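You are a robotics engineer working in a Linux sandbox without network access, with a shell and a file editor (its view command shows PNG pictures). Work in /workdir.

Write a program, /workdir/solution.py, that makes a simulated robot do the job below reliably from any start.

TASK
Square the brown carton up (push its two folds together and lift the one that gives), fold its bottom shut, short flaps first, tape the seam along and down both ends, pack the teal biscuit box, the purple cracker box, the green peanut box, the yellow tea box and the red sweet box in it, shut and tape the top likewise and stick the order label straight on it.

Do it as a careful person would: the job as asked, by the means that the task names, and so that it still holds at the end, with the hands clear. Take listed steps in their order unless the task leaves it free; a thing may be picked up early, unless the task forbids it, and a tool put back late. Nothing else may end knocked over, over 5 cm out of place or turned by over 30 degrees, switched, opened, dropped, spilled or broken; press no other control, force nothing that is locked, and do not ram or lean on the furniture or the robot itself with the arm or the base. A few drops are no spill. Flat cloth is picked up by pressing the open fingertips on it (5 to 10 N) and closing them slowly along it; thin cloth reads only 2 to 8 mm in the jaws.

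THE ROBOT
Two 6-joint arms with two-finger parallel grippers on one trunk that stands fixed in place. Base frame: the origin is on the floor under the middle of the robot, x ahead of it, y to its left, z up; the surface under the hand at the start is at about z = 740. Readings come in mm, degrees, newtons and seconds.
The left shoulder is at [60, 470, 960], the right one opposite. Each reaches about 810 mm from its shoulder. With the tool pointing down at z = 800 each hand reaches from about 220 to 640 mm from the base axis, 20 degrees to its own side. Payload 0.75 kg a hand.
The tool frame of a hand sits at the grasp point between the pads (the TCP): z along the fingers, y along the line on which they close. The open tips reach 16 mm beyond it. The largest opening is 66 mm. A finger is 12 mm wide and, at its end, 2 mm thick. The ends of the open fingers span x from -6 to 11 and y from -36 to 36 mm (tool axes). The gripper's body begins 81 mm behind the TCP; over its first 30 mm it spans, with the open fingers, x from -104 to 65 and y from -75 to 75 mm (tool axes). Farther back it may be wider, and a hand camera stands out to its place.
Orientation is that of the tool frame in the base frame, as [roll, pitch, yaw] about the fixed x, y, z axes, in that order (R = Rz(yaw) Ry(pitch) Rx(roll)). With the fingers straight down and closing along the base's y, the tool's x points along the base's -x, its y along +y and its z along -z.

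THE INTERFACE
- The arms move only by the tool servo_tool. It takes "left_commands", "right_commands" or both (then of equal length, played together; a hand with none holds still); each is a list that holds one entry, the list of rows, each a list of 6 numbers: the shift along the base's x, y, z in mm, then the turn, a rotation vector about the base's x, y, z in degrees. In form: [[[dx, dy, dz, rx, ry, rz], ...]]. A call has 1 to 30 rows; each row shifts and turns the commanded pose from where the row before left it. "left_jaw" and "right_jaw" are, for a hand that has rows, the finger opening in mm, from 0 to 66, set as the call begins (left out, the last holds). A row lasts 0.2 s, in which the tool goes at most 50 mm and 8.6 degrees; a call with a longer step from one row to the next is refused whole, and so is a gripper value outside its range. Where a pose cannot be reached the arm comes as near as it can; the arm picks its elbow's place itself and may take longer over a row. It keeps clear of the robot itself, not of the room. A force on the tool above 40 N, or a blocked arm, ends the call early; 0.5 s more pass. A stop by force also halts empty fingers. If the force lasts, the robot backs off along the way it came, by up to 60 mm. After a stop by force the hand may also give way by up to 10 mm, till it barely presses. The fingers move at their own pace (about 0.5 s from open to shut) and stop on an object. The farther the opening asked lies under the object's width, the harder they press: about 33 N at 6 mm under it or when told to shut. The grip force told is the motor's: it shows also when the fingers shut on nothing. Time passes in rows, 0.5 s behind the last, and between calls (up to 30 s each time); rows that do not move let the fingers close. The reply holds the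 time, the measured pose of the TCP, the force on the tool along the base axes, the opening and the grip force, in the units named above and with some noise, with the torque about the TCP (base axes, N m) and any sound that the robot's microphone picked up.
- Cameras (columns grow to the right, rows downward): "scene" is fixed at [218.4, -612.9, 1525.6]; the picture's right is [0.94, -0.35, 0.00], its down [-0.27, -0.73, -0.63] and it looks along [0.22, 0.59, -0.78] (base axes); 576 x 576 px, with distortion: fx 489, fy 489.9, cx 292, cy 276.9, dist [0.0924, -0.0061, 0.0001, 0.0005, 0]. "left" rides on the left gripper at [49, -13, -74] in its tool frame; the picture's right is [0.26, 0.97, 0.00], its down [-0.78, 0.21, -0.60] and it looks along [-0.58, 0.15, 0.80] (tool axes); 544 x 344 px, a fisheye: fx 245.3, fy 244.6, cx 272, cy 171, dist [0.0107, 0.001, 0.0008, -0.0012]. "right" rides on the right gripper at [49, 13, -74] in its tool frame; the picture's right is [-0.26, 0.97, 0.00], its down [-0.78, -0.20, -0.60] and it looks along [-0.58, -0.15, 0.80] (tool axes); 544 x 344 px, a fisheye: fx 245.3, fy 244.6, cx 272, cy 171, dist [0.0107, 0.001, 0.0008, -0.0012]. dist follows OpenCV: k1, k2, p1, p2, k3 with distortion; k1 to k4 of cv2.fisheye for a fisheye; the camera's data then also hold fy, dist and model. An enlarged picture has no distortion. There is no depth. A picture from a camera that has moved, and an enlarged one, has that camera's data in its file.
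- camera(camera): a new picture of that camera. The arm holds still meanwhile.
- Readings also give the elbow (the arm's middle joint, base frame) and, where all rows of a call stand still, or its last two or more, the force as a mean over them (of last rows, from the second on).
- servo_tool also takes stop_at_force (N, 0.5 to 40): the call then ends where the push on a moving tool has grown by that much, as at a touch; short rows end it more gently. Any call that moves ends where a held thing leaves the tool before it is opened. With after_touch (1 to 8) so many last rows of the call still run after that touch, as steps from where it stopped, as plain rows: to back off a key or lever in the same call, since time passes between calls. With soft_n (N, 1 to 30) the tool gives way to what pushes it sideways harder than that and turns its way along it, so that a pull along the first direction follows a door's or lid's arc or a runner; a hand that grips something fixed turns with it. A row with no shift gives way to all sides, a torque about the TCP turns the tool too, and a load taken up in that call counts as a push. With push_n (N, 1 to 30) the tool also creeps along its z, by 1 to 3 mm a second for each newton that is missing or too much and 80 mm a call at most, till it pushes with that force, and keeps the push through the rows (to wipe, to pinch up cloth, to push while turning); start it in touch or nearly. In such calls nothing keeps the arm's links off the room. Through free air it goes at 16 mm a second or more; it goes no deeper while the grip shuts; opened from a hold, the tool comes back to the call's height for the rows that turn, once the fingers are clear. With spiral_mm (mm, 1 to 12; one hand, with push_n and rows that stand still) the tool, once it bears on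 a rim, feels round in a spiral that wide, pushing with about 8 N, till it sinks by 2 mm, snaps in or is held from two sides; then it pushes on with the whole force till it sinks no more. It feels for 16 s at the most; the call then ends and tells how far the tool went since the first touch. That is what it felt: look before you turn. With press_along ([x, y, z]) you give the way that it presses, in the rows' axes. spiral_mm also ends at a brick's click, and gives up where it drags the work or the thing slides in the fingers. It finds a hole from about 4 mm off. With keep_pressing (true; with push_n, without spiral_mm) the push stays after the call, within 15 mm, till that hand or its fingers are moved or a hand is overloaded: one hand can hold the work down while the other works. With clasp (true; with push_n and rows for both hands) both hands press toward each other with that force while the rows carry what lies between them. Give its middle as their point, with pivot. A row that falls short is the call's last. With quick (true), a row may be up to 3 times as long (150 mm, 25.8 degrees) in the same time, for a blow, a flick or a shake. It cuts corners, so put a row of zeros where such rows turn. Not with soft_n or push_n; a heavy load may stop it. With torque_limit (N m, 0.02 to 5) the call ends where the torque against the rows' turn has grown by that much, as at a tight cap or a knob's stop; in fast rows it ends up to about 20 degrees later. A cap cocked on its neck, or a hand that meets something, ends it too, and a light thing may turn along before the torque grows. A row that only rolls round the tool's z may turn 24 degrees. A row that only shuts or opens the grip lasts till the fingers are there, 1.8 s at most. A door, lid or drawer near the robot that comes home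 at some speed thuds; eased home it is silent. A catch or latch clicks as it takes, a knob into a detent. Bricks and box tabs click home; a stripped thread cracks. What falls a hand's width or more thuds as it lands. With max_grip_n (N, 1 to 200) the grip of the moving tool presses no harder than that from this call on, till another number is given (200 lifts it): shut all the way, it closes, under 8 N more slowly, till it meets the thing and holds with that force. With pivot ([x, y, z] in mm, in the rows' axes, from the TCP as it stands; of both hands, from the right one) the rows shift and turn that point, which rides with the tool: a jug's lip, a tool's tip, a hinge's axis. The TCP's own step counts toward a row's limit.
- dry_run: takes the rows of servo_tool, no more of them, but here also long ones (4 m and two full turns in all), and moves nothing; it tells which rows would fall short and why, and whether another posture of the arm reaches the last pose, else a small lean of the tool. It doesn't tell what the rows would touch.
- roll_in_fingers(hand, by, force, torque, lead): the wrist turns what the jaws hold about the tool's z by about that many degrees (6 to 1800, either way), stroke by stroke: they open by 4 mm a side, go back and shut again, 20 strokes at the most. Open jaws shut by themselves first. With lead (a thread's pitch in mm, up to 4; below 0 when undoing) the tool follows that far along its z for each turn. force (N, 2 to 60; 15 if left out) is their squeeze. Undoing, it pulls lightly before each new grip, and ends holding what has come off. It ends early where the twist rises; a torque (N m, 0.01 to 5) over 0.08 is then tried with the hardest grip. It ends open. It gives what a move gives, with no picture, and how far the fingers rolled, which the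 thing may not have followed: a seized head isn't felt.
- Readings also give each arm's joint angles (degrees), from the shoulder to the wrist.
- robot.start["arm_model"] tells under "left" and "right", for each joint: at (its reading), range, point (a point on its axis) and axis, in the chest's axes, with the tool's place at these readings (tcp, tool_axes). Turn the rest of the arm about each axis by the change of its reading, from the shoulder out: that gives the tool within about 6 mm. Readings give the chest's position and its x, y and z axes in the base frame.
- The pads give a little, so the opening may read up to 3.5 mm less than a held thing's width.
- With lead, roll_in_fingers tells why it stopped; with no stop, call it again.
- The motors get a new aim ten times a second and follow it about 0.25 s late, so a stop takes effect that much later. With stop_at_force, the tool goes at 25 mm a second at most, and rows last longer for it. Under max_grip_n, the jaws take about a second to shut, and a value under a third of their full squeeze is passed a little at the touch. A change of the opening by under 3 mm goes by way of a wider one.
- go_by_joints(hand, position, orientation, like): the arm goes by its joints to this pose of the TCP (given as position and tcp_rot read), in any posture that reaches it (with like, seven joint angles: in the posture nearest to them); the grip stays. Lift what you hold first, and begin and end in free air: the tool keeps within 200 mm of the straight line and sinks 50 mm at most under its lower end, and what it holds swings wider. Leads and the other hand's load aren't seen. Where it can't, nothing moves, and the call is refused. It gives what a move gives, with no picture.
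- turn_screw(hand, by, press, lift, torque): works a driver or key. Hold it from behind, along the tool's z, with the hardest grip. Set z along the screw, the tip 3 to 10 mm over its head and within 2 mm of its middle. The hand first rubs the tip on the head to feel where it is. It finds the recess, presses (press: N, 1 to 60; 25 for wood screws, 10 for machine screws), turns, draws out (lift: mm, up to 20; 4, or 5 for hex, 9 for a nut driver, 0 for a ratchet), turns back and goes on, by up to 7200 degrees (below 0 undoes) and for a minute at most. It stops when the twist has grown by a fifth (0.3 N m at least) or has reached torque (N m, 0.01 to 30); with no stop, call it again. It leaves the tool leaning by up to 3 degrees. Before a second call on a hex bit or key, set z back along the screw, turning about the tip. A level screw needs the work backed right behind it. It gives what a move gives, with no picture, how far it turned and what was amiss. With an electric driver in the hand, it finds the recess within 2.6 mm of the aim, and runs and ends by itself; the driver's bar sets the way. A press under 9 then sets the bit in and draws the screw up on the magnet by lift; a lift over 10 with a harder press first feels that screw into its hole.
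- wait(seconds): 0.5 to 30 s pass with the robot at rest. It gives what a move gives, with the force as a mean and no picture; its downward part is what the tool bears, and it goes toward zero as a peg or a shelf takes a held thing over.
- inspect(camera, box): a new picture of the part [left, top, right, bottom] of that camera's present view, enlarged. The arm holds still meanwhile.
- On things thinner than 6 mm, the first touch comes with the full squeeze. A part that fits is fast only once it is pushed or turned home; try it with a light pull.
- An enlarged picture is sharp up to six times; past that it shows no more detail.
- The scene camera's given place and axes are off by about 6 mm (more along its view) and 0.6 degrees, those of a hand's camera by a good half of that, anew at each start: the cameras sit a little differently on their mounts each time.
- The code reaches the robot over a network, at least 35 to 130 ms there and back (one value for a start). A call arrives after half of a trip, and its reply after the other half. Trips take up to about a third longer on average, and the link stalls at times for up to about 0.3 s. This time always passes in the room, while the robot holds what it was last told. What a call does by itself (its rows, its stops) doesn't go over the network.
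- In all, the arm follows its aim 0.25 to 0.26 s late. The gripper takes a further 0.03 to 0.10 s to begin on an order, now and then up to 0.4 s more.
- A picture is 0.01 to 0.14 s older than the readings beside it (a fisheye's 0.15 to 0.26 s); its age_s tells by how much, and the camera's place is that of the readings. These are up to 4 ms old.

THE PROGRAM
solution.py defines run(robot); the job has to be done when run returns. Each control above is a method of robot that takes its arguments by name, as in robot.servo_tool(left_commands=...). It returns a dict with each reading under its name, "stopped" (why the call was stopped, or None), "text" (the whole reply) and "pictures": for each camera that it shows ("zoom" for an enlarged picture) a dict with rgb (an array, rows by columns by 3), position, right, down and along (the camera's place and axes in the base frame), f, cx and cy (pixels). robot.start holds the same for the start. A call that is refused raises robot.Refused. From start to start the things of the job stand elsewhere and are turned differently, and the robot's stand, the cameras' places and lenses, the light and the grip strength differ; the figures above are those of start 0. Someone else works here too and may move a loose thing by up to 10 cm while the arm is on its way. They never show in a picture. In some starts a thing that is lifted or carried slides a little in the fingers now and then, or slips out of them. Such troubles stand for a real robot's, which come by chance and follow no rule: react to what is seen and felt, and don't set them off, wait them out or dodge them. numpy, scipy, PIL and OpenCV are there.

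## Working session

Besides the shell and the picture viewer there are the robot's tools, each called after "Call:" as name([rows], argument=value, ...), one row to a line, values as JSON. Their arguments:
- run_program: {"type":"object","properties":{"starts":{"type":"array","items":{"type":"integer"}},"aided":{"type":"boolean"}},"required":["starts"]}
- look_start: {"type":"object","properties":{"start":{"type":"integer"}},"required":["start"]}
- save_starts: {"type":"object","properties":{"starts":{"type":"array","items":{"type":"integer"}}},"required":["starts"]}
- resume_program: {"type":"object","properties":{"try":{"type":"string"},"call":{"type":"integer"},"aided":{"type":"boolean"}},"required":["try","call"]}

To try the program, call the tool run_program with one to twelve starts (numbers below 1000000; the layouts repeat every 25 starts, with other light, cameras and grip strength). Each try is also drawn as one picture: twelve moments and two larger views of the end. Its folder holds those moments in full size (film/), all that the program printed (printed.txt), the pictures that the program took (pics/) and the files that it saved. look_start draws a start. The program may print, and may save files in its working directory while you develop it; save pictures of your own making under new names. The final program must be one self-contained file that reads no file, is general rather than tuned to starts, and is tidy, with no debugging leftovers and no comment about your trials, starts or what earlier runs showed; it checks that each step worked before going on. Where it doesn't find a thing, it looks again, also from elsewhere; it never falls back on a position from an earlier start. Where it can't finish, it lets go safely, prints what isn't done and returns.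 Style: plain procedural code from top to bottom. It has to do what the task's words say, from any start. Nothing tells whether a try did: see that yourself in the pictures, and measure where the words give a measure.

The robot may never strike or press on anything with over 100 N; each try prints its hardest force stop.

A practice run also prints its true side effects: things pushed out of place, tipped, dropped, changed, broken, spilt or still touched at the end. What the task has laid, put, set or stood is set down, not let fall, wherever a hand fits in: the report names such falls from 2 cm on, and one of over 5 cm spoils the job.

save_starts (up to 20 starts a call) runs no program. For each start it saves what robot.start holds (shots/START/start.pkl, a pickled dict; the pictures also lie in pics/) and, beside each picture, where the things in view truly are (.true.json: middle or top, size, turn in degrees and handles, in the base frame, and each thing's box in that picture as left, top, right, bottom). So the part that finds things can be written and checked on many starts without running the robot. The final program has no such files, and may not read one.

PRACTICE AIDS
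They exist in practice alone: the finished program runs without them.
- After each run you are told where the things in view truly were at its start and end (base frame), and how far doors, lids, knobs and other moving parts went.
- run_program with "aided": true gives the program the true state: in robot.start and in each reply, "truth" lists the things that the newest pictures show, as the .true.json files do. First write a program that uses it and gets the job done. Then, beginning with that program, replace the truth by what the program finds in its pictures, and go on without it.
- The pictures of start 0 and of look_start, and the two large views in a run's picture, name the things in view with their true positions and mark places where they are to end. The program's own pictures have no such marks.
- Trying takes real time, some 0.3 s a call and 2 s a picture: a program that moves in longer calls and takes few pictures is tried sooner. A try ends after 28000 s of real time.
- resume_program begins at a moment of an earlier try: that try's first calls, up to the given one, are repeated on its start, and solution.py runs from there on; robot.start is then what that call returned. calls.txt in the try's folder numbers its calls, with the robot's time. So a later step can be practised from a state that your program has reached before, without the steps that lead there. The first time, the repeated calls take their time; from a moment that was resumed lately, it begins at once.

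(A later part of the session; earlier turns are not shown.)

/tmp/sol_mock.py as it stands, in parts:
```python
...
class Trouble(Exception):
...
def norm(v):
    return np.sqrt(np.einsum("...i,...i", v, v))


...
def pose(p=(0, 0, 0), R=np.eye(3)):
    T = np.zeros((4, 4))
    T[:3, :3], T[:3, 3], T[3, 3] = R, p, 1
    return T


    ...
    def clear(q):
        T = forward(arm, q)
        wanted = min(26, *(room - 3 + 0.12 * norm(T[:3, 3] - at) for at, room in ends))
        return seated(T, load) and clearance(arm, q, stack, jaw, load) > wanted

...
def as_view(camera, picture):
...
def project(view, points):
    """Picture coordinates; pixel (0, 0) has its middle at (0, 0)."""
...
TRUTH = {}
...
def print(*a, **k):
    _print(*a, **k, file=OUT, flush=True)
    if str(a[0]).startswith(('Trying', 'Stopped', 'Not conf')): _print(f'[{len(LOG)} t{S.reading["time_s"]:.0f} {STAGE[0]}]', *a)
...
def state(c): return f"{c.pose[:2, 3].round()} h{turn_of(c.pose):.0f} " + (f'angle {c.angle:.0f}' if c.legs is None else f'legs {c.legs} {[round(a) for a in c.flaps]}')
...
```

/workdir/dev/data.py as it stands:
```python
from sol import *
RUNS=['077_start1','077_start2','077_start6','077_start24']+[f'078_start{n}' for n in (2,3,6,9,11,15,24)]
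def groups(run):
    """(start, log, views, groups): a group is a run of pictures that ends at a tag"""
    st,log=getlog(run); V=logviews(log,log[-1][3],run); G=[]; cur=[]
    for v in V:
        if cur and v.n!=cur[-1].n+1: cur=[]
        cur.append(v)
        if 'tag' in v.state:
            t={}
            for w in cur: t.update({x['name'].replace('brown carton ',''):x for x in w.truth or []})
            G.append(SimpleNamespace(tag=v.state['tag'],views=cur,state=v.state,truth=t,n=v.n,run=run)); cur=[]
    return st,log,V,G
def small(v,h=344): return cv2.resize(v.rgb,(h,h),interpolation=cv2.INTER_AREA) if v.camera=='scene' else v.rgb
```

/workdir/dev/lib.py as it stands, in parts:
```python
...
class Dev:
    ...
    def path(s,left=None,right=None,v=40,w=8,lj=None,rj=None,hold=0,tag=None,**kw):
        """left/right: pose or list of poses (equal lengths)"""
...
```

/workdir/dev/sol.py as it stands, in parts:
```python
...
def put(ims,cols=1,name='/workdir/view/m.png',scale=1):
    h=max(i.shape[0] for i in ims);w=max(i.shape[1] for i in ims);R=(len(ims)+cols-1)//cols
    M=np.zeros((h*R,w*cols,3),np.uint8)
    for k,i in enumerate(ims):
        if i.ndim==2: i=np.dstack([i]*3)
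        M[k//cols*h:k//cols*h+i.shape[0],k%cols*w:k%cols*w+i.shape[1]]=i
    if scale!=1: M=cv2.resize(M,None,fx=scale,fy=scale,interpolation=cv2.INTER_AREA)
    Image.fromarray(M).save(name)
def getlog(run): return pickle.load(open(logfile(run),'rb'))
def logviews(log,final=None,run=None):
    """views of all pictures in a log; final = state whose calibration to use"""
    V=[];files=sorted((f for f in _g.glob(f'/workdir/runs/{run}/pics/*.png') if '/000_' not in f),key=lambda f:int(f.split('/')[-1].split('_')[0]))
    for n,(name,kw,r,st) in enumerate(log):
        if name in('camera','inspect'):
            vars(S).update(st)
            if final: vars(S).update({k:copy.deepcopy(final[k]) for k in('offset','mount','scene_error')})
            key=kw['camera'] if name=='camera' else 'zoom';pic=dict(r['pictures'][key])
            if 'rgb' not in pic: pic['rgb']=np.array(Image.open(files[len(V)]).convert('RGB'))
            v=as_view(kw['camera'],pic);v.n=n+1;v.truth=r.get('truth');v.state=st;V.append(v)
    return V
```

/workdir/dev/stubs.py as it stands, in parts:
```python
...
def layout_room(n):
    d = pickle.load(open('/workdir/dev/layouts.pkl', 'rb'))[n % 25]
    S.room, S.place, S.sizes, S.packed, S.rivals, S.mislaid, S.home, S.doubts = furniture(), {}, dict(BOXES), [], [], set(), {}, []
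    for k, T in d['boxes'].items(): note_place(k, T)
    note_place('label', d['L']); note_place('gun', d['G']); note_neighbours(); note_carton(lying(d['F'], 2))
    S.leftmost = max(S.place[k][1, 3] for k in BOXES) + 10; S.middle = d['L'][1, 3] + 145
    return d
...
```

```bash
cd /workdir; for n in 118 109; do echo "#### $n"; grep -E '^(==|  <|Trying|Stopped|   ->|     tape)|STOP' runs/079_start$n/marks.txt | cut -c1-200 | tail -42; done
```

```text
#### 118
     tape scene [ 433. -113.  929.] 0.83
     tape right [ 433. -113.  929.] 0.98
     tape left [ 433. -113.  929.] None
     tape scene [ 433. -113.  929.] 0.83
     tape right [ 433. -113.  929.] 0.98
     tape left [ 433. -113.  929.] None
     tape scene [ 514. -192.  929.] 0.48
     tape right [ 514. -192.  929.] None
     tape left [ 514. -192.  929.] None
     tape scene [ 514. -192.  929.] 0.48
     tape right [ 514. -192.  929.] None
     tape left [ 514. -192.  929.] None
  <232> carton sr ok [102, 109, 84, 115] 0.42/1.0 0.91/0.6 [ 433. -114.] h136 legs 74 [90, 90, 90, 90] moved 0,-1,0 err -7,-0,-0.7 TRUE h137 legs 74 [97, 94, 90, 91] 0.8s
== best_place [] call 232 t 439 cpu 62
   -> [ 395. -110.] 136
== turn_over [] call 232 t 439 cpu 110
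  <241> carton slr ok [63, 20, -24, -15] 0.41/0.6 0.87/0.3 [ 436. -115.] h134 legs 74 [90, 90, 90, 90] moved 3,-1,-1 err -5,-1,-2.1 TRUE h137 legs 74 [97, 94, 90, 91] 0.8s
  <253> carton sr ok [90, 92, 73, 109] 0.45/0.8 0.99/0.5 [ 398. -117.] h134 legs 74 [90, 90, 90, 90] moved 3,-7,-2 err -8,-4,-0.2 TRUE h134 legs 0 [0, 1, 1, 1] 0.9s
Trying again: the carton is still bottom up.
== recover [] call 253 t 514 cpu 112
  <256> carton sr NO [29, -86, -48, -42] 0.30/0.8 0.96/0.4 [ 398. -117.] h134 legs 74 [90, 90, 90, 90] moved 0,0,0 err -8,-4,-0.2 TRUE h134 legs 0 [0, 1, 1, 1] 0.7s
== peer [] call 256 t 516 cpu 113
  <257> carton s NO [26, 3, -93, -109] 0.45/0.7 0.00/0.4 [ 398. -117.] h134 legs 74 [90, 90, 90, 90] moved 0,0,0 err -8,-4,-0.2 TRUE h134 legs 0 [0, 1, 1, 1] 1.1s
== peer [] call 257 t 516 cpu 114
  <258> carton s NO [26, 0, -89, -106] 0.45/0.7 0.00/0.4 [ 398. -117.] h134 legs 74 [90, 90, 90, 90] moved 0,0,0 err -8,-4,-0.2 TRUE h134 legs 0 [0, 1, 1, 1] 1.0s
== peer [] call 258 t 516 cpu 116
  <259> carton s NO [26, 2, -86, -106] 0.45/0.7 0.00/0.4 [ 398. -117.] h134 legs 74 [90, 90, 90, 90] moved 0,0,0 err -8,-4,-0.2 TRUE h134 legs 0 [0, 1, 1, 1] 1.0s
== peer [] call 259 t 516 cpu 117
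  <264> carton rs NO [27, 2, -102, -118] 0.46/0.7 0.00/0.4 [ 398. -117.] h134 legs 74 [90, 90, 90, 90] moved 0,0,0 err -8,-4,-0.2 TRUE h134 legs 0 [0, 1, 1, 1] 1.4s
Trying again: the carton was not found.
== recover [] call 264 t 529 cpu 118
  <267> carton sr NO [-2, -71, -106, -109] 0.24/1.1 0.94/0.6 [ 398. -117.] h134 legs 74 [90, 90, 90, 90] moved 0,0,0 err -8,-4,-0.2 TRUE h134 legs 0 [0, 1, 1, 1] 0.7s
== peer [] call 267 t 532 cpu 119
  <268> carton s NO [28, 3, -81, -98] 0.46/0.7 0.00/0.4 [ 398. -117.] h134 legs 74 [90, 90, 90, 90] moved 0,0,0 err -8,-4,-0.2 TRUE h134 legs 0 [0, 1, 1, 1] 1.0s
== peer [] call 268 t 532 cpu 120
  <269> carton s NO [28, 0, -84, -101] 0.46/0.7 0.00/0.4 [ 398. -117.] h134 legs 74 [90, 90, 90, 90] moved 0,0,0 err -8,-4,-0.2 TRUE h134 legs 0 [0, 1, 1, 1] 1.2s
== peer [] call 269 t 532 cpu 122
  <270> carton s NO [28, 1, -89, -106] 0.46/0.7 0.00/0.4 [ 398. -117.] h134 legs 74 [90, 90, 90, 90] moved 0,0,0 err -8,-4,-0.2 TRUE h134 legs 0 [0, 1, 1, 1] 1.2s
== peer [] call 270 t 532 cpu 123
  <275> carton rs NO [26, 2, -95, -111] 0.45/0.7 0.00/0.4 [ 398. -117.] h134 legs 74 [90, 90, 90, 90] moved 0,0,0 err -8,-4,-0.2 TRUE h134 legs 0 [0, 1, 1, 1] 1.4s
Stopped: the carton was not found. Not done: turning it over, packing the boxes, shutting and taping its top, labelling it.
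== recover [] call 275 t 546 cpu 125
#### 109
  <341> carton s NO [22, -39, -29, -20, 0, 0] 0.41/0.3 0.93/0.1 [407. -70.] h150 legs 74 [90, 90, 73, 80] moved 0,0,0 err 24,-11,6.5 TRUE h150 legs 74 [93, 0, 90, 0] 1.2s
== peer [] call 341 t 646 cpu 109
  <346> carton ls NO [18, -37, -40, -40, -40, -37] 0.38/0.3 0.94/0.1 [407. -70.] h150 legs 74 [90, 90, 73, 80] moved 0,0,0 err 24,-11,6.5 TRUE h150 legs 74 [93, 0, 90, 0] 1.6s
== peer [] call 346 t 658 cpu 111
  <351> carton ls NO [21, -39, -29, -16, 0, 0] 0.40/0.3 0.93/0.1 [407. -70.] h150 legs 74 [90, 90, 73, 80] moved 0,0,0 err 24,-11,6.5 TRUE h150 legs 74 [93, 0, 90, 0] 1.7s
== peer [] call 351 t 668 cpu 113
  <356> carton rs NO [45, -57, -72, -72, -72, -87] 0.36/0.7 0.98/0.4 [407. -70.] h150 legs 74 [90, 90, 73, 80] moved 0,0,0 err 24,-11,6.5 TRUE h150 legs 74 [93, 0, 90, 0] 2.1s
Trying again: the carton was not found.
== recover [] call 356 t 679 cpu 115
  <359> carton sr NO [15, -65, -79, -79, -79, -93] 0.28/0.7 1.00/0.4 [407. -70.] h150 legs 74 [90, 90, 73, 80] moved 0,0,0 err 24,-11,6.5 TRUE h150 legs 74 [93, 0, 90, 0] 1.3s
== peer [] call 359 t 682 cpu 117
  <360> carton s NO [21, -39, -27, -17, 0, 0] 0.41/0.3 0.89/0.1 [407. -70.] h150 legs 74 [90, 90, 73, 80] moved 0,0,0 err 24,-11,6.5 TRUE h150 legs 74 [93, 0, 90, 0] 1.7s
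== peer [] call 360 t 682 cpu 119
  <365> carton ls NO [17, -41, -40, -40, -40, -46] 0.37/0.3 0.93/0.1 [407. -70.] h150 legs 74 [90, 90, 73, 80] moved 0,0,0 err 24,-11,6.5 TRUE h150 legs 74 [93, 0, 90, 0] 1.8s
== peer [] call 365 t 695 cpu 121
  <370> carton ls NO [22, -39, -29, -20, 0, 0] 0.41/0.3 0.93/0.1 [407. -70.] h150 legs 74 [90, 90, 73, 80] moved 0,0,0 err 24,-11,6.5 TRUE h150 legs 74 [93, 0, 90, 0] 2.0s
== peer [] call 370 t 705 cpu 123
  <375> carton rs NO [49, -56, -70, -70, -70, -84] 0.37/0.7 0.98/0.4 [407. -70.] h150 legs 74 [90, 90, 73, 80] moved 0,0,0 err 24,-11,6.5 TRUE h150 legs 74 [93, 0, 90, 0] 1.9s
Trying again: the carton was not found.
== recover [] call 375 t 716 cpu 125
  <378> carton sr NO [21, -67, -86, -86, -86, -103] 0.29/0.7 1.00/0.4 [407. -70.] h150 legs 74 [90, 90, 73, 80] moved 0,0,0 err 24,-11,6.5 TRUE h150 legs 74 [93, 0, 90, 0] 1.2s
== peer [] call 378 t 719 cpu 127
  <379> carton s NO [24, -38, -29, -21, 0, 0] 0.42/0.3 0.94/0.1 [407. -70.] h150 legs 74 [90, 90, 73, 80] moved 0,0,0 err 24,-11,6.5 TRUE h150 legs 74 [93, 0, 90, 0] 1.6s
== peer [] call 379 t 719 cpu 128
  <384> carton ls NO [18, -42, -42, -42, -42, -40] 0.37/0.3 0.94/0.1 [407. -70.] h150 legs 74 [90, 90, 73, 80] moved 0,0,0 err 24,-11,6.5 TRUE h150 legs 74 [93, 0, 90, 0] 2.0s
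== peer [] call 384 t 732 cpu 131
  <389> carton ls NO [21, -38, -29, -19, 0, 0] 0.40/0.3 0.93/0.1 [407. -70.] h150 legs 74 [90, 90, 73, 80] moved 0,0,0 err 24,-11,6.5 TRUE h150 legs 74 [93, 0, 90, 0] 2.0s
== peer [] call 389 t 742 cpu 133
  <394> carton rs NO [39, -62, -77, -77, -77, -91] 0.34/0.7 0.98/0.4 [407. -70.] h150 legs 74 [90, 90, 73, 80] moved 0,0,0 err 24,-11,6.5 TRUE h150 legs 74 [93, 0, 90, 0] 2.1s
Trying again: the carton was not found.
== recover [] call 394 t 753 cpu 136
  <397> carton sr NO [17, -70, -78, -78, -78, -84] 0.28/0.7 1.00/0.4 [407. -70.] h150 legs 74 [90, 90, 73, 80] moved 0,0,0 err 24,-11,6.5 TRUE h150 legs 74 [93, 0, 90, 0] 1.3s
== peer [] call 397 t 756 cpu 137
  <398> carton s NO [22, -39, -28, -21, 0, 0] 0.42/0.3 0.90/0.1 [407. -70.] h150 legs 74 [90, 90, 73, 80] moved 0,0,0 err 24,-11,6.5 TRUE h150 legs 74 [93, 0, 90, 0] 1.4s
== peer [] call 398 t 756 cpu 138
  <403> carton ls NO [17, -40, -40, -40, -40, -42] 0.37/0.3 0.92/0.1 [407. -70.] h150 legs 74 [90, 90, 73, 80] moved 0,0,0 err 24,-11,6.5 TRUE h150 legs 74 [93, 0, 90, 0] 2.1s
== peer [] call 403 t 769 cpu 141
  <408> carton ls NO [23, -37, -28, -19, 0, 0] 0.42/0.3 0.93/0.1 [407. -70.] h150 legs 74 [90, 90, 73, 80] moved 0,0,0 err 24,-11,6.5 TRUE h150 legs 74 [93, 0, 90, 0] 2.4s
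== peer [] call 408 t 779 cpu 144
  <413> carton rs NO [35, -62, -79, -79, -79, -92] 0.34/0.7 0.98/0.4 [407. -70.] h150 legs 74 [90, 90, 73, 80] moved 0,0,0 err 24,-11,6.5 TRUE h150 legs 74 [93, 0, 90, 0] 2.0s
Stopped: the carton was not found. Not done: shutting and taping its bottom, turning it over, packing the boxes, shutting and taping its top, labelling it.
== recover [] call 413 t 791 cpu 146
```

```bash
cd /workdir; tail -25 runs/079_start115/marks.txt | cut -c1-200; cat runs/079_start115/printed.txt | tail; tail -3 runs/079_start115/calls.txt | cut -c1-200; sed -n '1,/^def views_of/p' src/20_calib.py | head -75
```

```text
  <27> red lrlr ok [492, 242] 0.62/5.1 0.89/4.4 0.04/4.4 [554.  99.] h-36 moved 0,0,-1 err -9,3,0.1 0.5s
  <27> carton lrlr ok [209, 263] 0.33/3.1 0.99/2.0 [ 392. -190.] h-17 angle 2 moved 0,3,0 err -8,3,0.8 TRUE h-18 angle 2 0.9s
  <30> carton sr ok [101, 103] 0.37/1.1 0.98/0.7 [ 392. -189.] h-17 angle 2 moved -0,1,-0 err -8,4,0.6 TRUE h-18 angle 2 0.7s
== square_up [] call 30 t 72 cpu 33
  <37> carton slr ok [67, 72] 0.38/0.7 0.95/0.5 [ 393. -189.] h-18 angle 2 moved 1,-0,-0 err -7,4,0.5 TRUE h-18 angle 2 0.9s
[43] landed {'left': np.float64(-0.6398725978683615), 'right': np.float64(-1.2512968837500011)} |L [-45 122   2] e[-1  0  2] r0 F[-16  12  12] w0 |R [  -9 -272    1] e[1 1 2] r0 F[-15  -5  28] w0
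[46] shoved |L [-45 123   2] e[-1  0  0] r0 F[-3  2  5] w0 |R [ -14 -254    3] e[-3  4  0] r1 F[-3 -3  3] w0
[47] opening 2 12 369.9 |L [-45 122   2] e[0 0 1] r0 F[10  2  2] w0 |R [ -18 -251    2] e[-4  3 -1] r1 F[  6 -11  -5] w0
[48] opening 7 17 369.9 |L [-46 123   2] e[-1  0  1] r0 F[3 9 6] w0 |R [ -17 -250   17] e[-3  3  0] r1 F[  6 -14  -7] w0
[49] opening 14 20 368.0 |L [-46 123   2] e[-1  0  1] r0 F[12  5  6] w0 |R [ -19 -246   34] e[-5  4  0] r1 F[  1 -19  -5] w0
[50] opening 24 18 363.6 |L [-46 124   2] e[-1  0  1] r0 F[8 6 4] w0 |R [ -14 -237   61] e[-1  5  2] r1 F[  1 -17  -2] w0
[51] opening 32 11 358.3 |L [-47 125   2] e[-2  0  1] r0 F[ 1  7 -1] w0 |R [ -15 -228   80] e[-1  5  1] r1 F[ 0 -7 -6] w0
[52] opening 40 7 351.1 |L [-49 122   2] e[-4 -3  1] r0 F[12 -2  3] w0 |R [ -14 -219   97] e[0 2 1] r1 F[ 0 -6 -5] w0
[53] opening 50 5 341.2 |L [-49 123   3] e[-4 -3  1] r0 F[-3  6 -1] w0 |R [ -14 -204  115] e[ 0  0 -2] r0 F[-5 -9  2] w0
[54] opening 60 4 327.6 |L [-50 123   2] e[-5 -2  0] r1 F[-5  6 -2] w0 |R [ -15 -183  131] e[ 0  0 -2] r0 F[-4 -9  2] w0
[55] opening 70 4 310.9 |L [-49 124   3] e[-4 -2  1] r1 F[11 -3 -1] w0 |R [ -15 -160  143] e[-1  1 -2] r0 F[ -5 -10   5] w0
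[56] opening 82 3 286.8 |L [-47 124   4] e[-2 -2  1] r0 F[ 9 -3 -3] w0 |R [ -16 -128  153] e[-2  2  0] r0 F[ -6 -10   6] w0
[57] pressed |L [-47 124   4] e[-2 -1  1] r0 F[ 7 -1 -3] w0 |R [ -17 -113  154] e[-3  1 -1] r0 F[ -7 -12  20] w0
[60] past |R [-21 -78 152] e[-6  5  0] r1 F[-5 -5 14] w0
[61] past |R [-24 -44 142] e[-10   9  -2] r2 F[-5 -3 13] w0
[62] past |R [-21 -21 122] e[-7  4 -7] r1 F[-5 -7  4] w0
[63] past |R [-16  -4 112] e[-2  0  1] r0 F[ -7 -14  20] w0
[65] squared |R [ -14 -163  203] e[ 0  0 -1] r0 F[ 5  9 -1] w0
  <69> carton sr NO [-9, -5, -51, -43, -67, -61, -46, -38, 2, 10, -10, -5, -67, -41, 8, 9, 10, 5] 0.26/0.7 0.97/0.4 [ 395. -183.] h-18 angle 88 moved 0,0,0 err -15,11,-5.5 TRUE h-12 angle 104 5.0s
== peer [] call 69 t 140 cpu 40
68 140.2 s wait
69 140.4 s camera
70 145.8 s camera


# ---------------------------------------------------------------- cameras and their calibration

SURVEY = np.array([[29, 32, 60, 0, 86, 91], [79, 9, 124, -77, 73, 161], [56, -9, 141, -53, 79, 38],
                   [67, -4, 126, -80, 66, -12], [27, 29, 72, 32, 82, -8], [10, 37, 66, 59, 88, -140],
                   [-19, -21, 148, 75, 54, -38]], float)
TEXTURED_PLANES = ((pose((0, 0, 770)), (250, 760, -700, 420)),
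                   (pose((810, 0, 850), frame((-0.87, 0, 0.49), (0, 1, 0))), (-130, 160, -900, 400)))
OPEN_FINGERS = np.array([[(0, 116), (55, 124), (196, 94), (198, 132), (144, 242), (114, 320), (130, 344), (0, 344)],
                         [(349, 132), (332, 160), (351, 260), (356, 344), (544, 344), (534, 236), (505, 216), (470, 214)]])
SHUT_FINGERS = np.array([[(150, 150), (195, 150), (274, 114), (276, 150), (262, 240), (255, 320), (262, 344), (80, 344)],
                         [(274, 114), (262, 150), (264, 260), (264, 344), (450, 344), (425, 215), (405, 185), (360, 170)]])


def true_camera(view, offset, mount, scene_error):
    if view.camera == "scene":
        return stepped(view.given, scene_error)
    arm = view.camera
    local = inverse(forward(arm, view.q)) @ view.given
    return forward(arm, view.q + offset[arm]) @ stepped(local, mount[arm])


def as_view(camera, picture):
    u, _, vt = np.linalg.svd(np.column_stack([picture[k] for k in ("right", "down", "along")]))
    view = SimpleNamespace(camera=camera, rgb=np.ascontiguousarray(picture["rgb"]),
                           given=pose(picture["position"], u @ vt), model=picture.get("model"),
                           dist=picture.get("dist"), centre=vec(picture["cx"], picture["cy"]),
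                           focal=vec(picture["f"], picture.get("fy", picture["f"])),
                           q=None if camera == "scene" else read_joints(camera))
    view.pose = true_camera(view, S.offset, S.mount, S.scene_error)
    view.arms = [b for arm in ARMS if arm != camera for b in arm_blocks(arm, S.q[arm], opening(arm))]
    view.free, view.maps = np.ones(view.rgb.shape[:2], np.uint8), {}
    if view.model == "fisheye":
        free = cv2.circle(0 * view.free, (272, 171), 266, 1, -1)
        for finger in SHUT_FINGERS + (OPEN_FINGERS - SHUT_FINGERS) * opening(camera) / 66:
            cv2.fillPoly(free, [finger.astype(np.int32)], 0)
        view.free = free if camera == "left" else free[:, ::-1].copy()
    return view


def look(camera):
    return as_view(camera, call("camera", camera=camera)["pictures"][camera])


def distortion(view, r):
    """The factor by which the lens stretches the radius r."""
    if not view.model:
        return 1 + 0 * r
    k = view.dist if view.model == "fisheye" else (view.dist[0], view.dist[1], view.dist[4], 0)
    r2 = r * r
    return 1 + r2 * (k[0] + r2 * (k[1] + r2 * (k[2] + r2 * k[3])))


def project(view, points):
    """Picture coordinates; pixel (0, 0) has its middle at (0, 0)."""
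    x, y, z = np.float32(np.tensordot(view.pose[:3, :3].T, points, (1, -1)).T - view.pose[:3, 3] @ view.pose[:3, :3]).T
    across = np.sqrt(x * x + y * y) + 1e-6
    r = np.minimum(np.arctan2(across, z), 1.5)
    if view.model != "fisheye":
        r = np.tan(np.minimum(r, 1.1))
    scale = r * distortion(view, r) / across
    return np.stack([p * scale * f + c - 0.5 for p, f, c in zip((x, y), view.focal.tolist(), view.centre.tolist())], -1)


def local_rays(view, pixels):
    p = (np.asarray(pixels, float) + 0.5 - view.centre) / view.focal
    seen = r = norm(p) + 1e-9
    for _ in range(6):
        r = seen / distortion(view, r)
    angle = r if view.model == "fisheye" else np.arctan(r)
    return np.concatenate([p * (np.sin(angle) / seen)[..., None], np.cos(angle)[..., None]], -1)


def rays(view, pixels):
```

```bash
cd /workdir; for n in 109; do echo "#### $n"; grep -E '^(==|  <|Trying|Stopped|   ->)|STOP' runs/079_start$n/marks.txt | cut -c1-200 | awk '/<27> carton/{p=1} p' | head -60; done; ls runs/079_start115
```

```text
#### 109
  <27> carton s ok [38, 41] 0.34/0.5 1.00/0.3 [402.  45.] h6 angle 2 moved -18,29,6 0.6s
  <27> label lrlr ok [913] 0.82/9.0 0.98/9.2 0.75/9.4 [ 645. -129.] h2 moved 1,0,0 err 6,-2,0.2 0.3s
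  <27> gun lrlr ok [793] 0.66/6.2 0.95/7.0 [ 553. -350.] h0 moved 0,1,0 err 5,-2,0.0 0.4s
  <27> teal lrlr ok [803, 545] 0.80/3.9 0.90/3.5 0.00/3.5 [357. 226.] h-7 moved -1,1,-1 err 4,1,-0.2 0.6s
  <27> green lrlr ok [594, 345] 0.67/5.6 0.61/5.0 0.07/5.0 [636. 160.] h37 moved -0,0,0 err 6,-1,-0.3 0.6s
  <27> yellow lrlr ok [791, 594] 0.69/5.6 0.87/4.5 0.24/4.5 [497. 261.] h-33 moved 1,-0,0 err 6,1,-0.5 0.6s
  <27> purple lrlr ok [523, 402] 0.70/3.6 0.68/3.3 0.02/3.3 [349. 319.] h6 moved -0,-0,0 err 6,-0,-0.2 0.6s
  <27> red lrlr ok [674, 402] 0.67/6.7 0.88/5.9 0.04/5.9 [611. 281.] h-77 moved 0,0,0 err 5,-2,-0.7 0.7s
  <27> carton lrlr ok [222, 225] 0.34/3.1 0.99/1.7 [401.  46.] h7 angle 2 moved -2,1,1 1.0s
  <28> carton s ok [30, 30] 0.32/0.5 1.00/0.3 [402.  47.] h7 angle 2 moved 2,1,-0 0.6s
== square_up [] call 28 t 36 cpu 31
  <35> carton slr ok [54, 58] 0.35/0.7 0.99/0.4 [402.  48.] h7 angle 2 moved -0,1,-0 err 4,-1,-0.5 TRUE h7 angle 2 0.9s
  <65> carton s ok [17, 18, 14, 22, -12, -4, -2, 2, -7, -3, 9, 18, -38, -7, 32, 28, 28, 18] 0.32/0.5 0.98/0.3 [415. -35.] h5 angle 84 moved 2,10,-2 err 3,18,-0.1 TRUE h5 angle 91 3.6s
== best_place [] call 65 t 128 cpu 37
   -> [395. -50.] 148
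== stand_up [] call 65 t 128 cpu 41
  <69> carton sr ok [60, 61] 0.35/0.8 0.94/0.6 [415. -35.] h5 angle 84 moved -0,0,0 err 3,18,-0.1 TRUE h5 angle 91 0.8s
  <79> carton s ok [84, 87, -25, -12, -28, -23] 0.44/0.6 0.96/0.5 [422. -44.] h147 legs 74 [0, 0, 0, 0] moved 27,6,-1 err 6,-2,-1.0 TRUE h148 legs 74 [0, 0, 1, 0] 1.4s
  <80> carton s ok [79, 84] 0.44/0.6 0.96/0.5 [421. -44.] h147 legs 74 [0, 0, 0, 0] moved -0,0,0 err 6,-1,-0.7 TRUE h148 legs 74 [0, 0, 1, 0] 0.5s
== best_place [] call 80 t 166 cpu 45
   -> [395. -50.] 148
== slide_carton [] call 80 t 166 cpu 49
  <87> carton sl ok [57, 58] 0.37/0.7 0.96/0.5 [421. -45.] h147 legs 74 [0, 0, 0, 0] moved -0,-2,-0 err 4,-2,-1.2 TRUE h148 legs 74 [0, 0, 0, 0] 0.6s
  <96> carton s ok [102, 102] 0.49/0.6 0.91/0.5 [395. -51.] h148 legs 74 [0, 0, 0, 0] moved 0,-1,0 err 4,-1,-0.5 TRUE h149 legs 74 [0, 0, 1, 0] 0.5s
== fold_short_flap [0] call 96 t 200 cpu 51
  <98> carton s ok [80, 81] 0.46/0.6 0.94/0.4 [395. -51.] h148 legs 74 [0, 0, 0, 0] moved 0,0,0 err 4,-1,-0.2 TRUE h149 legs 74 [0, 0, 1, 1] 0.4s
  <111> carton sr ok [98, 99, 71, 87] 0.49/0.6 0.95/0.5 [398. -52.] h149 legs 74 [90, 0, 0, 0] moved 2,-1,1 err 5,-1,-0.3 TRUE h149 legs 74 [93, 0, 1, 1] 1.0s
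== fold_short_flap [1] call 111 t 232 cpu 52
  <113> carton s ok [98, 101] 0.49/0.6 0.93/0.5 [397. -52.] h149 legs 74 [90, 0, 0, 0] moved -0,1,0 err 5,0,-0.1 TRUE h149 legs 74 [93, 0, 1, 1] 0.5s
  <126> carton sr ok [96, 97, 85, 92] 0.44/0.8 0.94/0.6 [396. -52.] h150 legs 74 [90, 90, 0, 0] moved -2,-1,1 err 5,-1,0.1 TRUE h150 legs 74 [93, 95, 0, 1] 1.0s
== fold_long_flap [2] call 126 t 263 cpu 54
  <130> carton s ok [65, 66] 0.48/0.4 0.94/0.3 [396. -50.] h149 legs 74 [90, 90, 0, 0] moved 0,2,-1 err 5,1,-0.9 TRUE h150 legs 74 [93, 95, 0, 1] 0.5s
  <136> carton s ok [77, 78, 76, 78] 0.46/0.5 0.99/0.3 [392. -55.] h149 legs 74 [90, 90, 52, 0] moved -4,-5,0 err 4,-0,-1.2 TRUE h150 legs 74 [93, 95, 52, 1] 0.7s
== fold_long_flap [3] call 136 t 283 cpu 55
  <140> carton s ok [80, 82] 0.45/0.6 0.98/0.4 [392. -56.] h150 legs 74 [90, 90, 52, 0] moved 1,-0,1 err 4,-0,-0.1 TRUE h150 legs 74 [93, 95, 52, 1] 0.5s
== hold_flaps [] call 143 t 296 cpu 56
  <149> carton slr ok [66, 69, 36, 45, 45, 48] 0.42/0.6 0.92/0.4 [383. -72.] h149 legs 74 [90, 90, 73, 80] moved -9,-16,-1 err 5,1,-1.1 TRUE h150 legs 74 [93, 95, 70, 77] 1.3s
  <157> carton sl ok [66, 68, 10, 68] 0.39/0.7 0.96/0.4 [388. -61.] h150 legs 74 [90, 90, 90, 90] moved 5,10,0 err 5,2,-0.9 TRUE h150 legs 74 [93, 95, 90, 90] 0.9s
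== fetch_gun [] call 157 t 311 cpu 58
  <161> gun sr ok [151] 0.73/1.0 1.00/1.3 [ 553. -351.] h1 moved -1,-1,1 err 5,-3,0.6 0.3s
  <170> held gun 99 [array([0.7, 0.8]), array([1. , 0.9])] [-46.6 -17.7  -9.1] beta 52
== tape_seam [] call 170 t 331 cpu 59
  <174> carton sl ok [32, 36, -3, 36] 0.36/0.5 0.96/0.3 [394. -63.] h150 legs 74 [90, 90, 90, 90] moved 6,-2,1 err 12,0,0.2 TRUE h150 legs 74 [93, 95, 90, 90] 1.0s
  <179> held gun 138 [array([0.6, 1.5]), array([0.8, 1.6])] [-56.6 -17.7   3.8] beta 55
  <190> held gun 148 [array([0.6, 1.5]), array([0.7, 1.7])] [-56.6 -17.8   5.8] beta 55
  <203> held gun 129 [array([0.7, 1. ]), array([1. , 1.1])] [-52.4 -18.6  -1.2] beta 56
== put_gun_back [] call 211 t 403 cpu 62
  <221> carton s ok [86, 89, 95, 88] 0.47/0.6 0.95/0.4 [389. -61.] h150 legs 74 [90, 90, 52, 52] moved -5,2,-0 err 5,-1,-0.3 TRUE h151 legs 74 [93, 95, 90, 0] 0.6s
Trying again: the tape does not hold the flaps.
== recover [] call 221 t 428 cpu 62
  <222> carton s ok [95, 95, 93, 84] 0.47/0.6 0.95/0.4 [389. -61.] h150 legs 74 [90, 90, 52, 52] moved 0,-0,0 err 5,-1,-0.3 TRUE h151 legs 74 [93, 95, 90, 0] 0.7s
== fold_long_flap [2] call 222 t 428 cpu 63
  <226> carton s ok [56, 57, 53, 49] 0.45/0.4 0.99/0.3 [390. -59.] h149 legs 74 [90, 90, 52, 52] moved 1,2,-1 err 6,2,-1.3 TRUE h150 legs 74 [93, 95, 90, 90] 0.7s
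  <232> carton s ok [54, 54, 32, 32, 32, 15] 0.40/0.5 0.97/0.3 [383. -58.] h151 legs 74 [90, 90, 52, 52] moved -7,1,3 err -1,3,1.3 TRUE h150 legs 74 [93, 95, 90, 90] 0.9s
== fold_long_flap [3] call 232 t 448 cpu 65
  <236> carton s ok [44, 16, -80, -81] 0.35/0.6 0.99/0.4 [407. -70.] h150 legs 74 [90, 90, 52, 52] moved 23,-12,5 err 22,-9,6.5 TRUE h150 legs 74 [93, 95, 90, 90] 0.6s
== hold_flaps [] call 239 t 462 cpu 66
Trying again: the left hand cannot get at the long flaps.
== recover [] call 239 t 462 cpu 66
  <245> carton sr NO [20, -70, -89, -89, -89, -103] 0.29/0.7 1.00/0.4 [407. -70.] h150 legs 74 [90, 90, 73, 80] moved 0,0,0 err 24,-11,6.5 TRUE h150 legs 74 [93, 0, 90, 0] 1.2s
calls.txt
film
film.png
marks.txt
pics
printed.txt
solution.py
```

```bash
cd /workdir; cat > dev/b1.py <<'EOF'
from data import *
B1=[f'079_start{n}' for n in (100,101,102,103,106,108,109,111,118,119,123)]
def loadb(run,first=None):
    st,log=getlog(run); files=sorted((f for f in glob.glob(f'/workdir/runs/{run}/pics/*.png') if '/000_' not in f),key=lambda f:int(f.split('/')[-1].split('_')[0]))
    idx={}; k=0
    for n,e in enumerate(log):
        if e[0] in('camera','inspect'): idx[n]=files[k]; k+=1
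    return SimpleNamespace(run=run,st=st,log=log,idx=idx,tags=[n+1 for n,e in enumerate(log) if 'tag' in e[3]])
def setS(state): vars(S).update({k:(dict(v) if isinstance(v,dict) else list(v) if isinstance(v,list) else v) for k,v in state.items()})
def at(R,n):
    """state after call n (1-based); the pictures that end there; truth"""
    V=[];m=n-1;t={}
    while m>=0 and R.log[m][0] in('camera','inspect','wait'):
        name,kw,r,st=R.log[m]
        if m<n-1 and 'tag' in st: break
        if name!='wait':
            setS(st); key=kw['camera'] if name=='camera' else 'zoom'; pic=dict(r['pictures'][key]); pic['rgb']=np.array(Image.open(R.idx[m]).convert('RGB'))
            V.insert(0,as_view(kw['camera'],pic))
            for x in r.get('truth') or []: t.setdefault(x['name'].replace('brown carton ',''),x)
        m-=1
    setS(R.log[n-1][3]); TRUTH.clear(); TRUTH.update(t)
    return V
def around(view,im,point,mm,size=300):
    c=project(view,point); h=max(12,mm/2*view.focal[0]/norm(point-view.pose[:3,3]))
    M=np.array([[size/2/h,0,size/2-c[0]*size/2/h],[0,size/2/h,size/2-c[1]*size/2/h]])
    return cv2.warpAffine(im,M,(size,size),flags=cv2.INTER_CUBIC),M
def label_im(im,text):
    im=im.copy(); cv2.putText(im,text,(3,14),0,.5,(255,255,0),1); return im
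EOF
cat > /tmp/v1.py <<'EOF'
import sys; sys.path.insert(0,'/workdir/dev')
from b1 import *
ims=[]
for run,ns in (('118',(232,253)),):
    R=loadb('079_start'+run)
    for n in ns:
        V=at(R,n); ims+=[label_im(small(v,344),f'{run} {n} {v.camera}') for v in V[:2]]
put(ims,2)
EOF
timeout 300 python3 /tmp/v1.py
```

```text
(no output)
```

View /workdir/view/m.png

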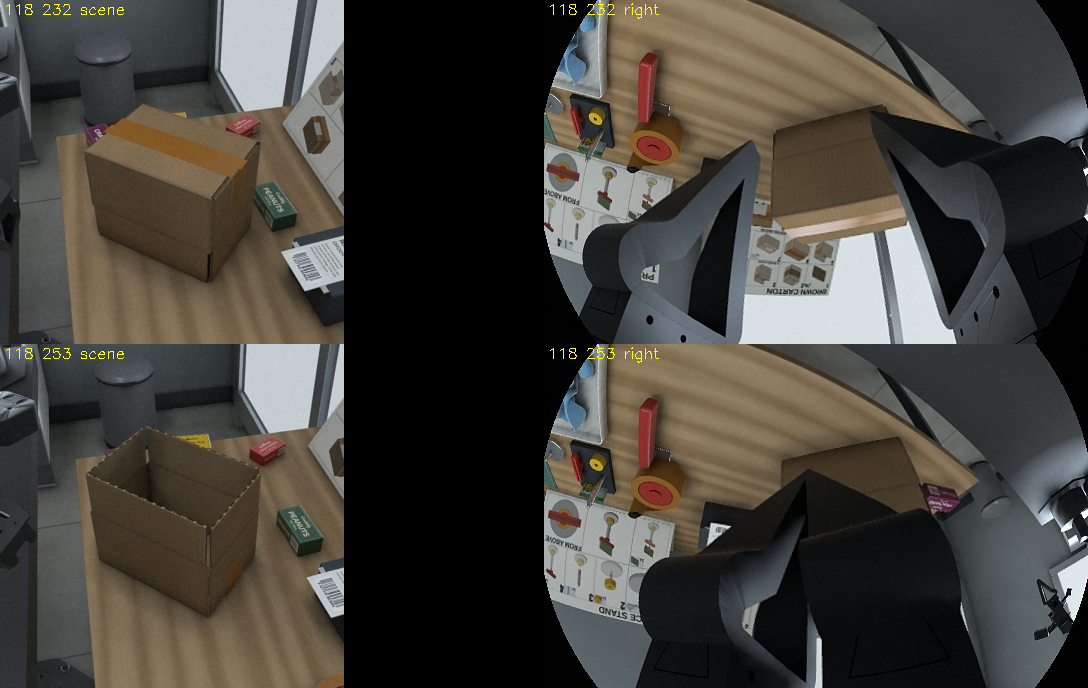

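```bash
cd /workdir; cat > /tmp/v2.py <<'EOF'
import sys; sys.path.insert(0,'/workdir/dev')
from b1 import *
for run in B1:
    R=loadb(run); o=[]
    for n in R.tags:
        st=R.log[n-1][3]
        if 'carton' in st:
            M=st['carton'].pose[:3,:3]; e=np.abs(M.T@M-np.eye(3)).max()
            if e>1e-3: o.append((n,round(e,3))); 
    print(run,len(R.log),o[:3])
EOF
timeout 500 python3 /tmp/v2.py
```

```text
079_start100 519 [(238, np.float64(0.001))]
079_start101 670 [(224, np.float64(0.008)), (235, np.float64(0.008)), (248, np.float64(0.008))]
079_start102 299 [(193, np.float64(0.003)), (204, np.float64(0.003)), (218, np.float64(0.003))]
079_start103 64 []
079_start106 795 []
079_start108 806 [(248, np.float64(0.001)), (487, np.float64(0.002)), (500, np.float64(0.014))]
079_start109 414 [(226, np.float64(0.001)), (232, np.float64(0.01)), (236, np.float64(0.086))]
079_start111 521 [(190, np.float64(0.003)), (198, np.float64(0.022)), (203, np.float64(0.022))]
079_start118 276 [(241, np.float64(0.013)), (256, np.float64(0.115)), (257, np.float64(0.115))]
079_start119 697 [(255, np.float64(0.001)), (535, np.float64(0.003)), (548, np.float64(0.029))]
079_start123 607 [(285, np.float64(0.002))]
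```

```bash
cd /workdir; for n in 100; do echo "#### $n"; grep -E '^(==|  <|Trying|Stopped|   ->)|STOP' runs/079_start$n/marks.txt | cut -c1-190 | awk '/== square_up/{p=1} p' | head -105 | grep -v -E 'held gun|== (fold_|hold_|fetch|put_gun)'; done
```

```text
#### 100
== square_up [] call 30 t 68 cpu 30
  <35> carton sr ok [37, 39] 0.37/0.4 0.94/0.3 [392. -83.] h-7 angle 2 moved 3,-1,-1 err -3,-4,-0.7 TRUE h-6 angle 2 0.8s
  <67> carton sr ok [26, 27, 1, 8, -28, -16, -32, -21, -20, -12, 26, 27, -20, 15, 16, 38, 53, 16] 0.36/0.6 0.97/0.4 [384. -82.] h-9 angle 90 moved -9,-6,-2 err -3,-3,-0.7 TRUE h-8 angle 90 5
== best_place [] call 67 t 131 cpu 37
   -> [ 415. -110.] 142
== stand_up [] call 67 t 131 cpu 45
  <71> carton sr ok [76, 78] 0.39/0.8 0.90/0.5 [385. -82.] h-9 angle 90 moved 1,-0,-0 err -2,-3,-1.2 TRUE h-8 angle 90 0.7s
  <84> carton sr ok [184, 187, -55, -48, -44, -36] 0.55/0.9 0.90/0.6 [431. -94.] h141 legs 74 [0, 0, 0, 0] moved 16,16,-1 err -2,-4,-0.6 TRUE h141 legs 74 [0, 0, 0, 1] 1.7s
  <87> carton sr ok [183, 186] 0.55/0.9 0.89/0.6 [431. -93.] h141 legs 74 [0, 0, 0, 0] moved -0,0,0 err -2,-3,-0.6 TRUE h141 legs 74 [0, 0, 0, 1] 0.6s
  <89> carton s ok [93, 93] 0.52/0.5 0.96/0.4 [431. -93.] h141 legs 74 [0, 0, 0, 0] moved 0,-0,0 err -2,-3,-0.4 TRUE h141 legs 74 [0, 0, 0, 1] 0.5s
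  <101> carton sr ok [86, 89, 74, 75] 0.51/0.5 0.93/0.4 [432. -94.] h142 legs 74 [90, 0, 0, 0] moved 1,-1,1 err -2,-3,-0.9 TRUE h143 legs 74 [94, 0, 0, 1] 1.0s
  <103> carton s ok [117, 117] 0.53/0.6 0.94/0.4 [432. -94.] h142 legs 74 [90, 0, 0, 0] moved -0,0,0 err -2,-3,-0.5 TRUE h143 legs 74 [94, 0, 0, 1] 0.5s
  [111] STOP stopped in row 6 (right hand): the held thing left the tool; the commanded pose is now the measured one
  <118> carton sr ok [115, 116, 106, 102] 0.48/0.7 0.93/0.5 [429. -90.] h143 legs 74 [90, 90, 0, 0] moved -3,4,1 err -3,-3,-1.0 TRUE h144 legs 74 [94, 94, 0, 1] 1.0s
  <122> carton s ok [74, 75] 0.55/0.4 0.88/0.2 [430. -89.] h143 legs 74 [90, 90, 0, 0] moved 1,1,-0 err -1,-2,-1.2 TRUE h144 legs 74 [94, 94, 0, 1] 0.5s
  <128> carton s ok [96, 98, 90, 98] 0.53/0.5 0.96/0.3 [426. -93.] h143 legs 74 [90, 90, 52, 0] moved -4,-5,0 err -2,-3,-1.1 TRUE h144 legs 74 [94, 94, 52, 1] 0.7s
  <132> carton s ok [107, 108] 0.55/0.5 0.96/0.4 [426. -93.] h143 legs 74 [90, 90, 52, 0] moved 1,1,-0 err -2,-2,-1.3 TRUE h144 legs 74 [94, 94, 52, 1] 0.5s
  <141> carton slr ok [69, 72, 38, 48, 48, 56] 0.43/0.6 0.93/0.4 [ 416. -107.] h143 legs 74 [90, 90, 73, 80] moved -11,-15,1 err -4,-4,-0.7 TRUE h144 legs 74 [93, 91, 72, 78] 1.4s
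  <149> carton sl ok [88, 89, 54, 89] 0.45/0.7 0.90/0.4 [ 420. -102.] h143 legs 74 [90, 90, 90, 90] moved 4,6,-0 err -4,-5,-1.3 TRUE h144 legs 74 [93, 91, 90, 90] 1.0s
  <154> gun sr ok [167] 0.70/1.2 0.97/1.4 [ 525. -431.] h4 moved 1,0,0 err -3,-3,0.1 0.3s
== tape_seam [] call 165 t 313 cpu 58
  <169> carton sl ok [47, 57, 21, 58] 0.45/0.5 0.88/0.3 [ 420. -102.] h143 legs 74 [90, 90, 90, 90] moved 0,-0,0 err -3,-5,-0.9 TRUE h144 legs 74 [93, 91, 90, 90] 1.0s
  <217> carton sr ok [165, 166, 154, 165] 0.50/1.0 0.92/0.6 [419. -99.] h144 legs 74 [90, 90, 90, 90] moved -1,2,1 err -3,-1,0.1 TRUE h144 legs 74 [93, 91, 90, 90] 0.9s
== peer [] call 220 t 412 cpu 61
== peer [] call 224 t 422 cpu 62
  <231> carton sr ok [166, 166, 156, 166] 0.49/1.0 0.92/0.6 [ 419. -100.] h144 legs 74 [90, 90, 90, 90] moved -0,-1,0 err -3,-2,0.1 TRUE h144 legs 74 [93, 91, 90, 90] 0.9s
== best_place [] call 231 t 432 cpu 63
   -> [ 415. -110.] 136
== turn_over [] call 231 t 432 cpu 98
  <238> carton slr ok [87, 81, 70, 71] 0.42/0.8 0.89/0.4 [ 419. -100.] h144 legs 74 [90, 90, 90, 90] moved 0,0,-0 err -3,-2,-0.2 TRUE h144 legs 74 [93, 91, 90, 90] 0.9s
Trying again: the left arm finds no clear way.
== recover [] call 245 t 497 cpu 99
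Trying again: the left arm finds no clear way.
== recover [] call 249 t 503 cpu 99
  <259> carton sr ok [173, 173, 122, 124] 0.55/0.9 0.92/0.7 [ 421. -108.] h134 legs 0 [0, 0, 0, 0] moved 6,2,-2 err -1,-4,-1.0 TRUE h135 legs 0 [0, 0, 0, 1] 0.8s
== pack_box [] call 259 t 525 cpu 100
== pick_box ['right', 'teal'] call 259 t 525 cpu 101
  <265> teal slr ok [292, 197] 0.82/1.5 0.82/1.4 0.02/1.4 [350. 153.] h18 moved 1,0,1 err -2,-2,-0.7 0.5s
== put_box ['right', 'teal'] call 273 t 542 cpu 101
== pick_box ['right', 'teal'] call 281 t 555 cpu 102
  <287> teal sr ok [148, 128] 0.83/0.8 0.71/0.8 0.04/0.8 [ 418. -328.] h23 moved 3,2,2 err -5,-3,0.1 0.4s
  <300> carton sr ok [87, 93] 0.48/0.7 0.95/0.6 [ 420. -108.] h133 legs 0 [0, 0, 0, 0] moved -0,-0,-0 err -1,-5,-1.2 TRUE h135 legs 0 [0, 0, 0, 1] 0.5s
== peer [] call 308 t 585 cpu 103
  <312> carton sr ok [87, 88] 0.46/0.7 0.92/0.7 [ 420. -109.] h133 legs 0 [0, 0, 0, 0] moved -0,-1,-0 err -1,-5,-1.5 TRUE h135 legs 0 [0, 0, 0, 1] 0.4s
== pack_box [] call 312 t 591 cpu 103
== pick_box ['left', 'green'] call 312 t 591 cpu 103
  <316> green sl ok [151, 99] 0.71/1.1 0.72/1.0 0.02/1.0 [661.  97.] h-40 moved -1,-1,0 err -3,-5,-0.7 0.5s
== put_box ['left', 'green'] call 325 t 606 cpu 104
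== pick_box ['right', 'green'] call 331 t 617 cpu 104
  <336> green sr ok [61, 36] 0.73/0.5 0.82/0.3 0.02/0.3 [343.  91.] h-141 moved -2,1,1 err -3,-2,0.0 0.4s
  <348> carton sr ok [89, 92] 0.47/0.7 0.96/0.6 [ 421. -109.] h133 legs 0 [0, 0, 0, 0] moved 0,1,0 err -1,-5,-1.4 TRUE h135 legs 0 [0, 0, 0, 1] 0.5s
== peer [] call 360 t 656 cpu 105
  <364> carton sr ok [89, 92] 0.47/0.7 0.92/0.7 [ 424. -112.] h133 legs 0 [0, 0, 0, 0] moved 3,-3,-0 err -1,-5,-1.0 TRUE h134 legs 0 [0, 0, 0, 1] 0.5s
== pack_box [] call 364 t 662 cpu 106
== pick_box ['left', 'purple'] call 364 t 662 cpu 106
  <368> purple sl ok [109, 73] 0.76/0.6 0.85/0.5 0.00/0.5 [527. 158.] h-81 moved -1,-0,1 err -2,-4,-0.5 0.4s
== put_box ['left', 'purple'] call 374 t 675 cpu 107
== pick_box ['right', 'purple'] call 381 t 686 cpu 107
  <386> purple sr ok [84, 70] 0.79/0.5 0.90/0.3 0.03/0.3 [344.  92.] h61 moved -1,2,-2 err -3,-3,-0.6 0.5s
  <401> carton sr ok [89, 91] 0.47/0.7 0.94/0.5 [ 424. -112.] h133 legs 0 [0, 0, 0, 0] moved 0,-0,-0 err -1,-6,-1.1 TRUE h134 legs 0 [0, 0, 0, 1] 0.6s
== peer [] call 413 t 727 cpu 108
  <417> carton sr ok [86, 90] 0.47/0.7 0.92/0.7 [ 421. -109.] h135 legs 0 [0, 0, 0, 0] moved -3,3,2 err -4,-2,0.9 TRUE h134 legs 0 [0, 0, 0, 1] 0.6s
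== pack_box [] call 417 t 733 cpu 109
== pull_nearer ['yellow'] call 417 t 733 cpu 109
== pull_nearer ['red'] call 417 t 733 cpu 110
  <421> red sl ok [31, 22] 0.61/0.3 0.88/0.3 0.08/0.3 [576. -30.] h-80 moved -1,-0,1 err -4,-5,-0.4 0.4s
  <431> red sl ok [30, 20] 0.69/0.3 0.90/0.2 0.07/0.2 [536. -11.] h-80 moved 1,-1,0 err -3,-3,0.6 0.5s
   -> pulled to [536.5 -10.9] -80
== pull_nearer ['yellow'] call 431 t 751 cpu 111
  <434> yellow s NO [1, 0] 0.79/0.0 0.00/0.0 0.00/0.0 [ 646. -113.] h4 moved 0,0,0 err -3,-4,-0.8 0.4s
Trying again: the yellow box is not where it was.
== recover [] call 434 t 763 cpu 112
  <438> yellow s ok [122, 85] 0.77/0.8 0.91/0.6 0.22/0.6 [ 645. -113.] h5 moved -1,-0,1 err -4,-4,0.2 0.3s
== pack_box [] call 438 t 772 cpu 113
== pull_nearer ['yellow'] call 438 t 772 cpu 113
  <441> yellow s NO [2, 0] 0.75/0.0 0.84/0.0 0.52/0.0 [ 645. -113.] h5 moved 0,0,0 err -4,-4,0.2 0.4s
Trying again: the yellow box is not where it was.
== recover [] call 441 t 780 cpu 114
  <445> yellow s ok [123, 85] 0.77/0.8 0.91/0.6 0.22/0.6 [ 645. -113.] h5 moved 0,0,0 err -4,-4,0.2 0.3s
== pack_box [] call 445 t 789 cpu 114
== pull_nearer ['yellow'] call 445 t 789 cpu 114
  <447> yellow s NO [2, 0] 0.75/0.0 0.86/0.0 0.49/0.0 [ 645. -113.] h5 moved 0,0,0 err -4,-4,0.2 0.4s
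Trying again: the yellow box is not where it was.
== recover [] call 447 t 796 cpu 115
  <451> yellow s ok [123, 85] 0.77/0.8 0.91/0.6 0.22/0.6 [ 645. -113.] h5 moved 0,0,0 err -4,-4,0.2 0.4s
== pack_box [] call 451 t 805 cpu 116
== pull_nearer ['yellow'] call 451 t 805 cpu 116
  <453> yellow s NO [2, 2] 0.72/0.0 0.86/0.0 0.48/0.0 [ 645. -113.] h5 moved 0,0,0 err -4,-4,0.2 0.5s
Trying again: the yellow box is not where it was.
== recover [] call 453 t 813 cpu 117
  <457> yellow s ok [123, 85] 0.75/0.8 0.91/0.6 0.22/0.6 [ 645. -114.] h5 moved 0,-1,0 err -4,-5,0.2 0.4s
== pack_box [] call 457 t 822 cpu 117
== pull_nearer ['yellow'] call 457 t 822 cpu 117
  <459> yellow s NO [2, 2] 0.81/0.0 0.00/0.0 0.00/0.0 [ 645. -114.] h5 moved 0,0,0 err -4,-5,0.2 0.4s
```

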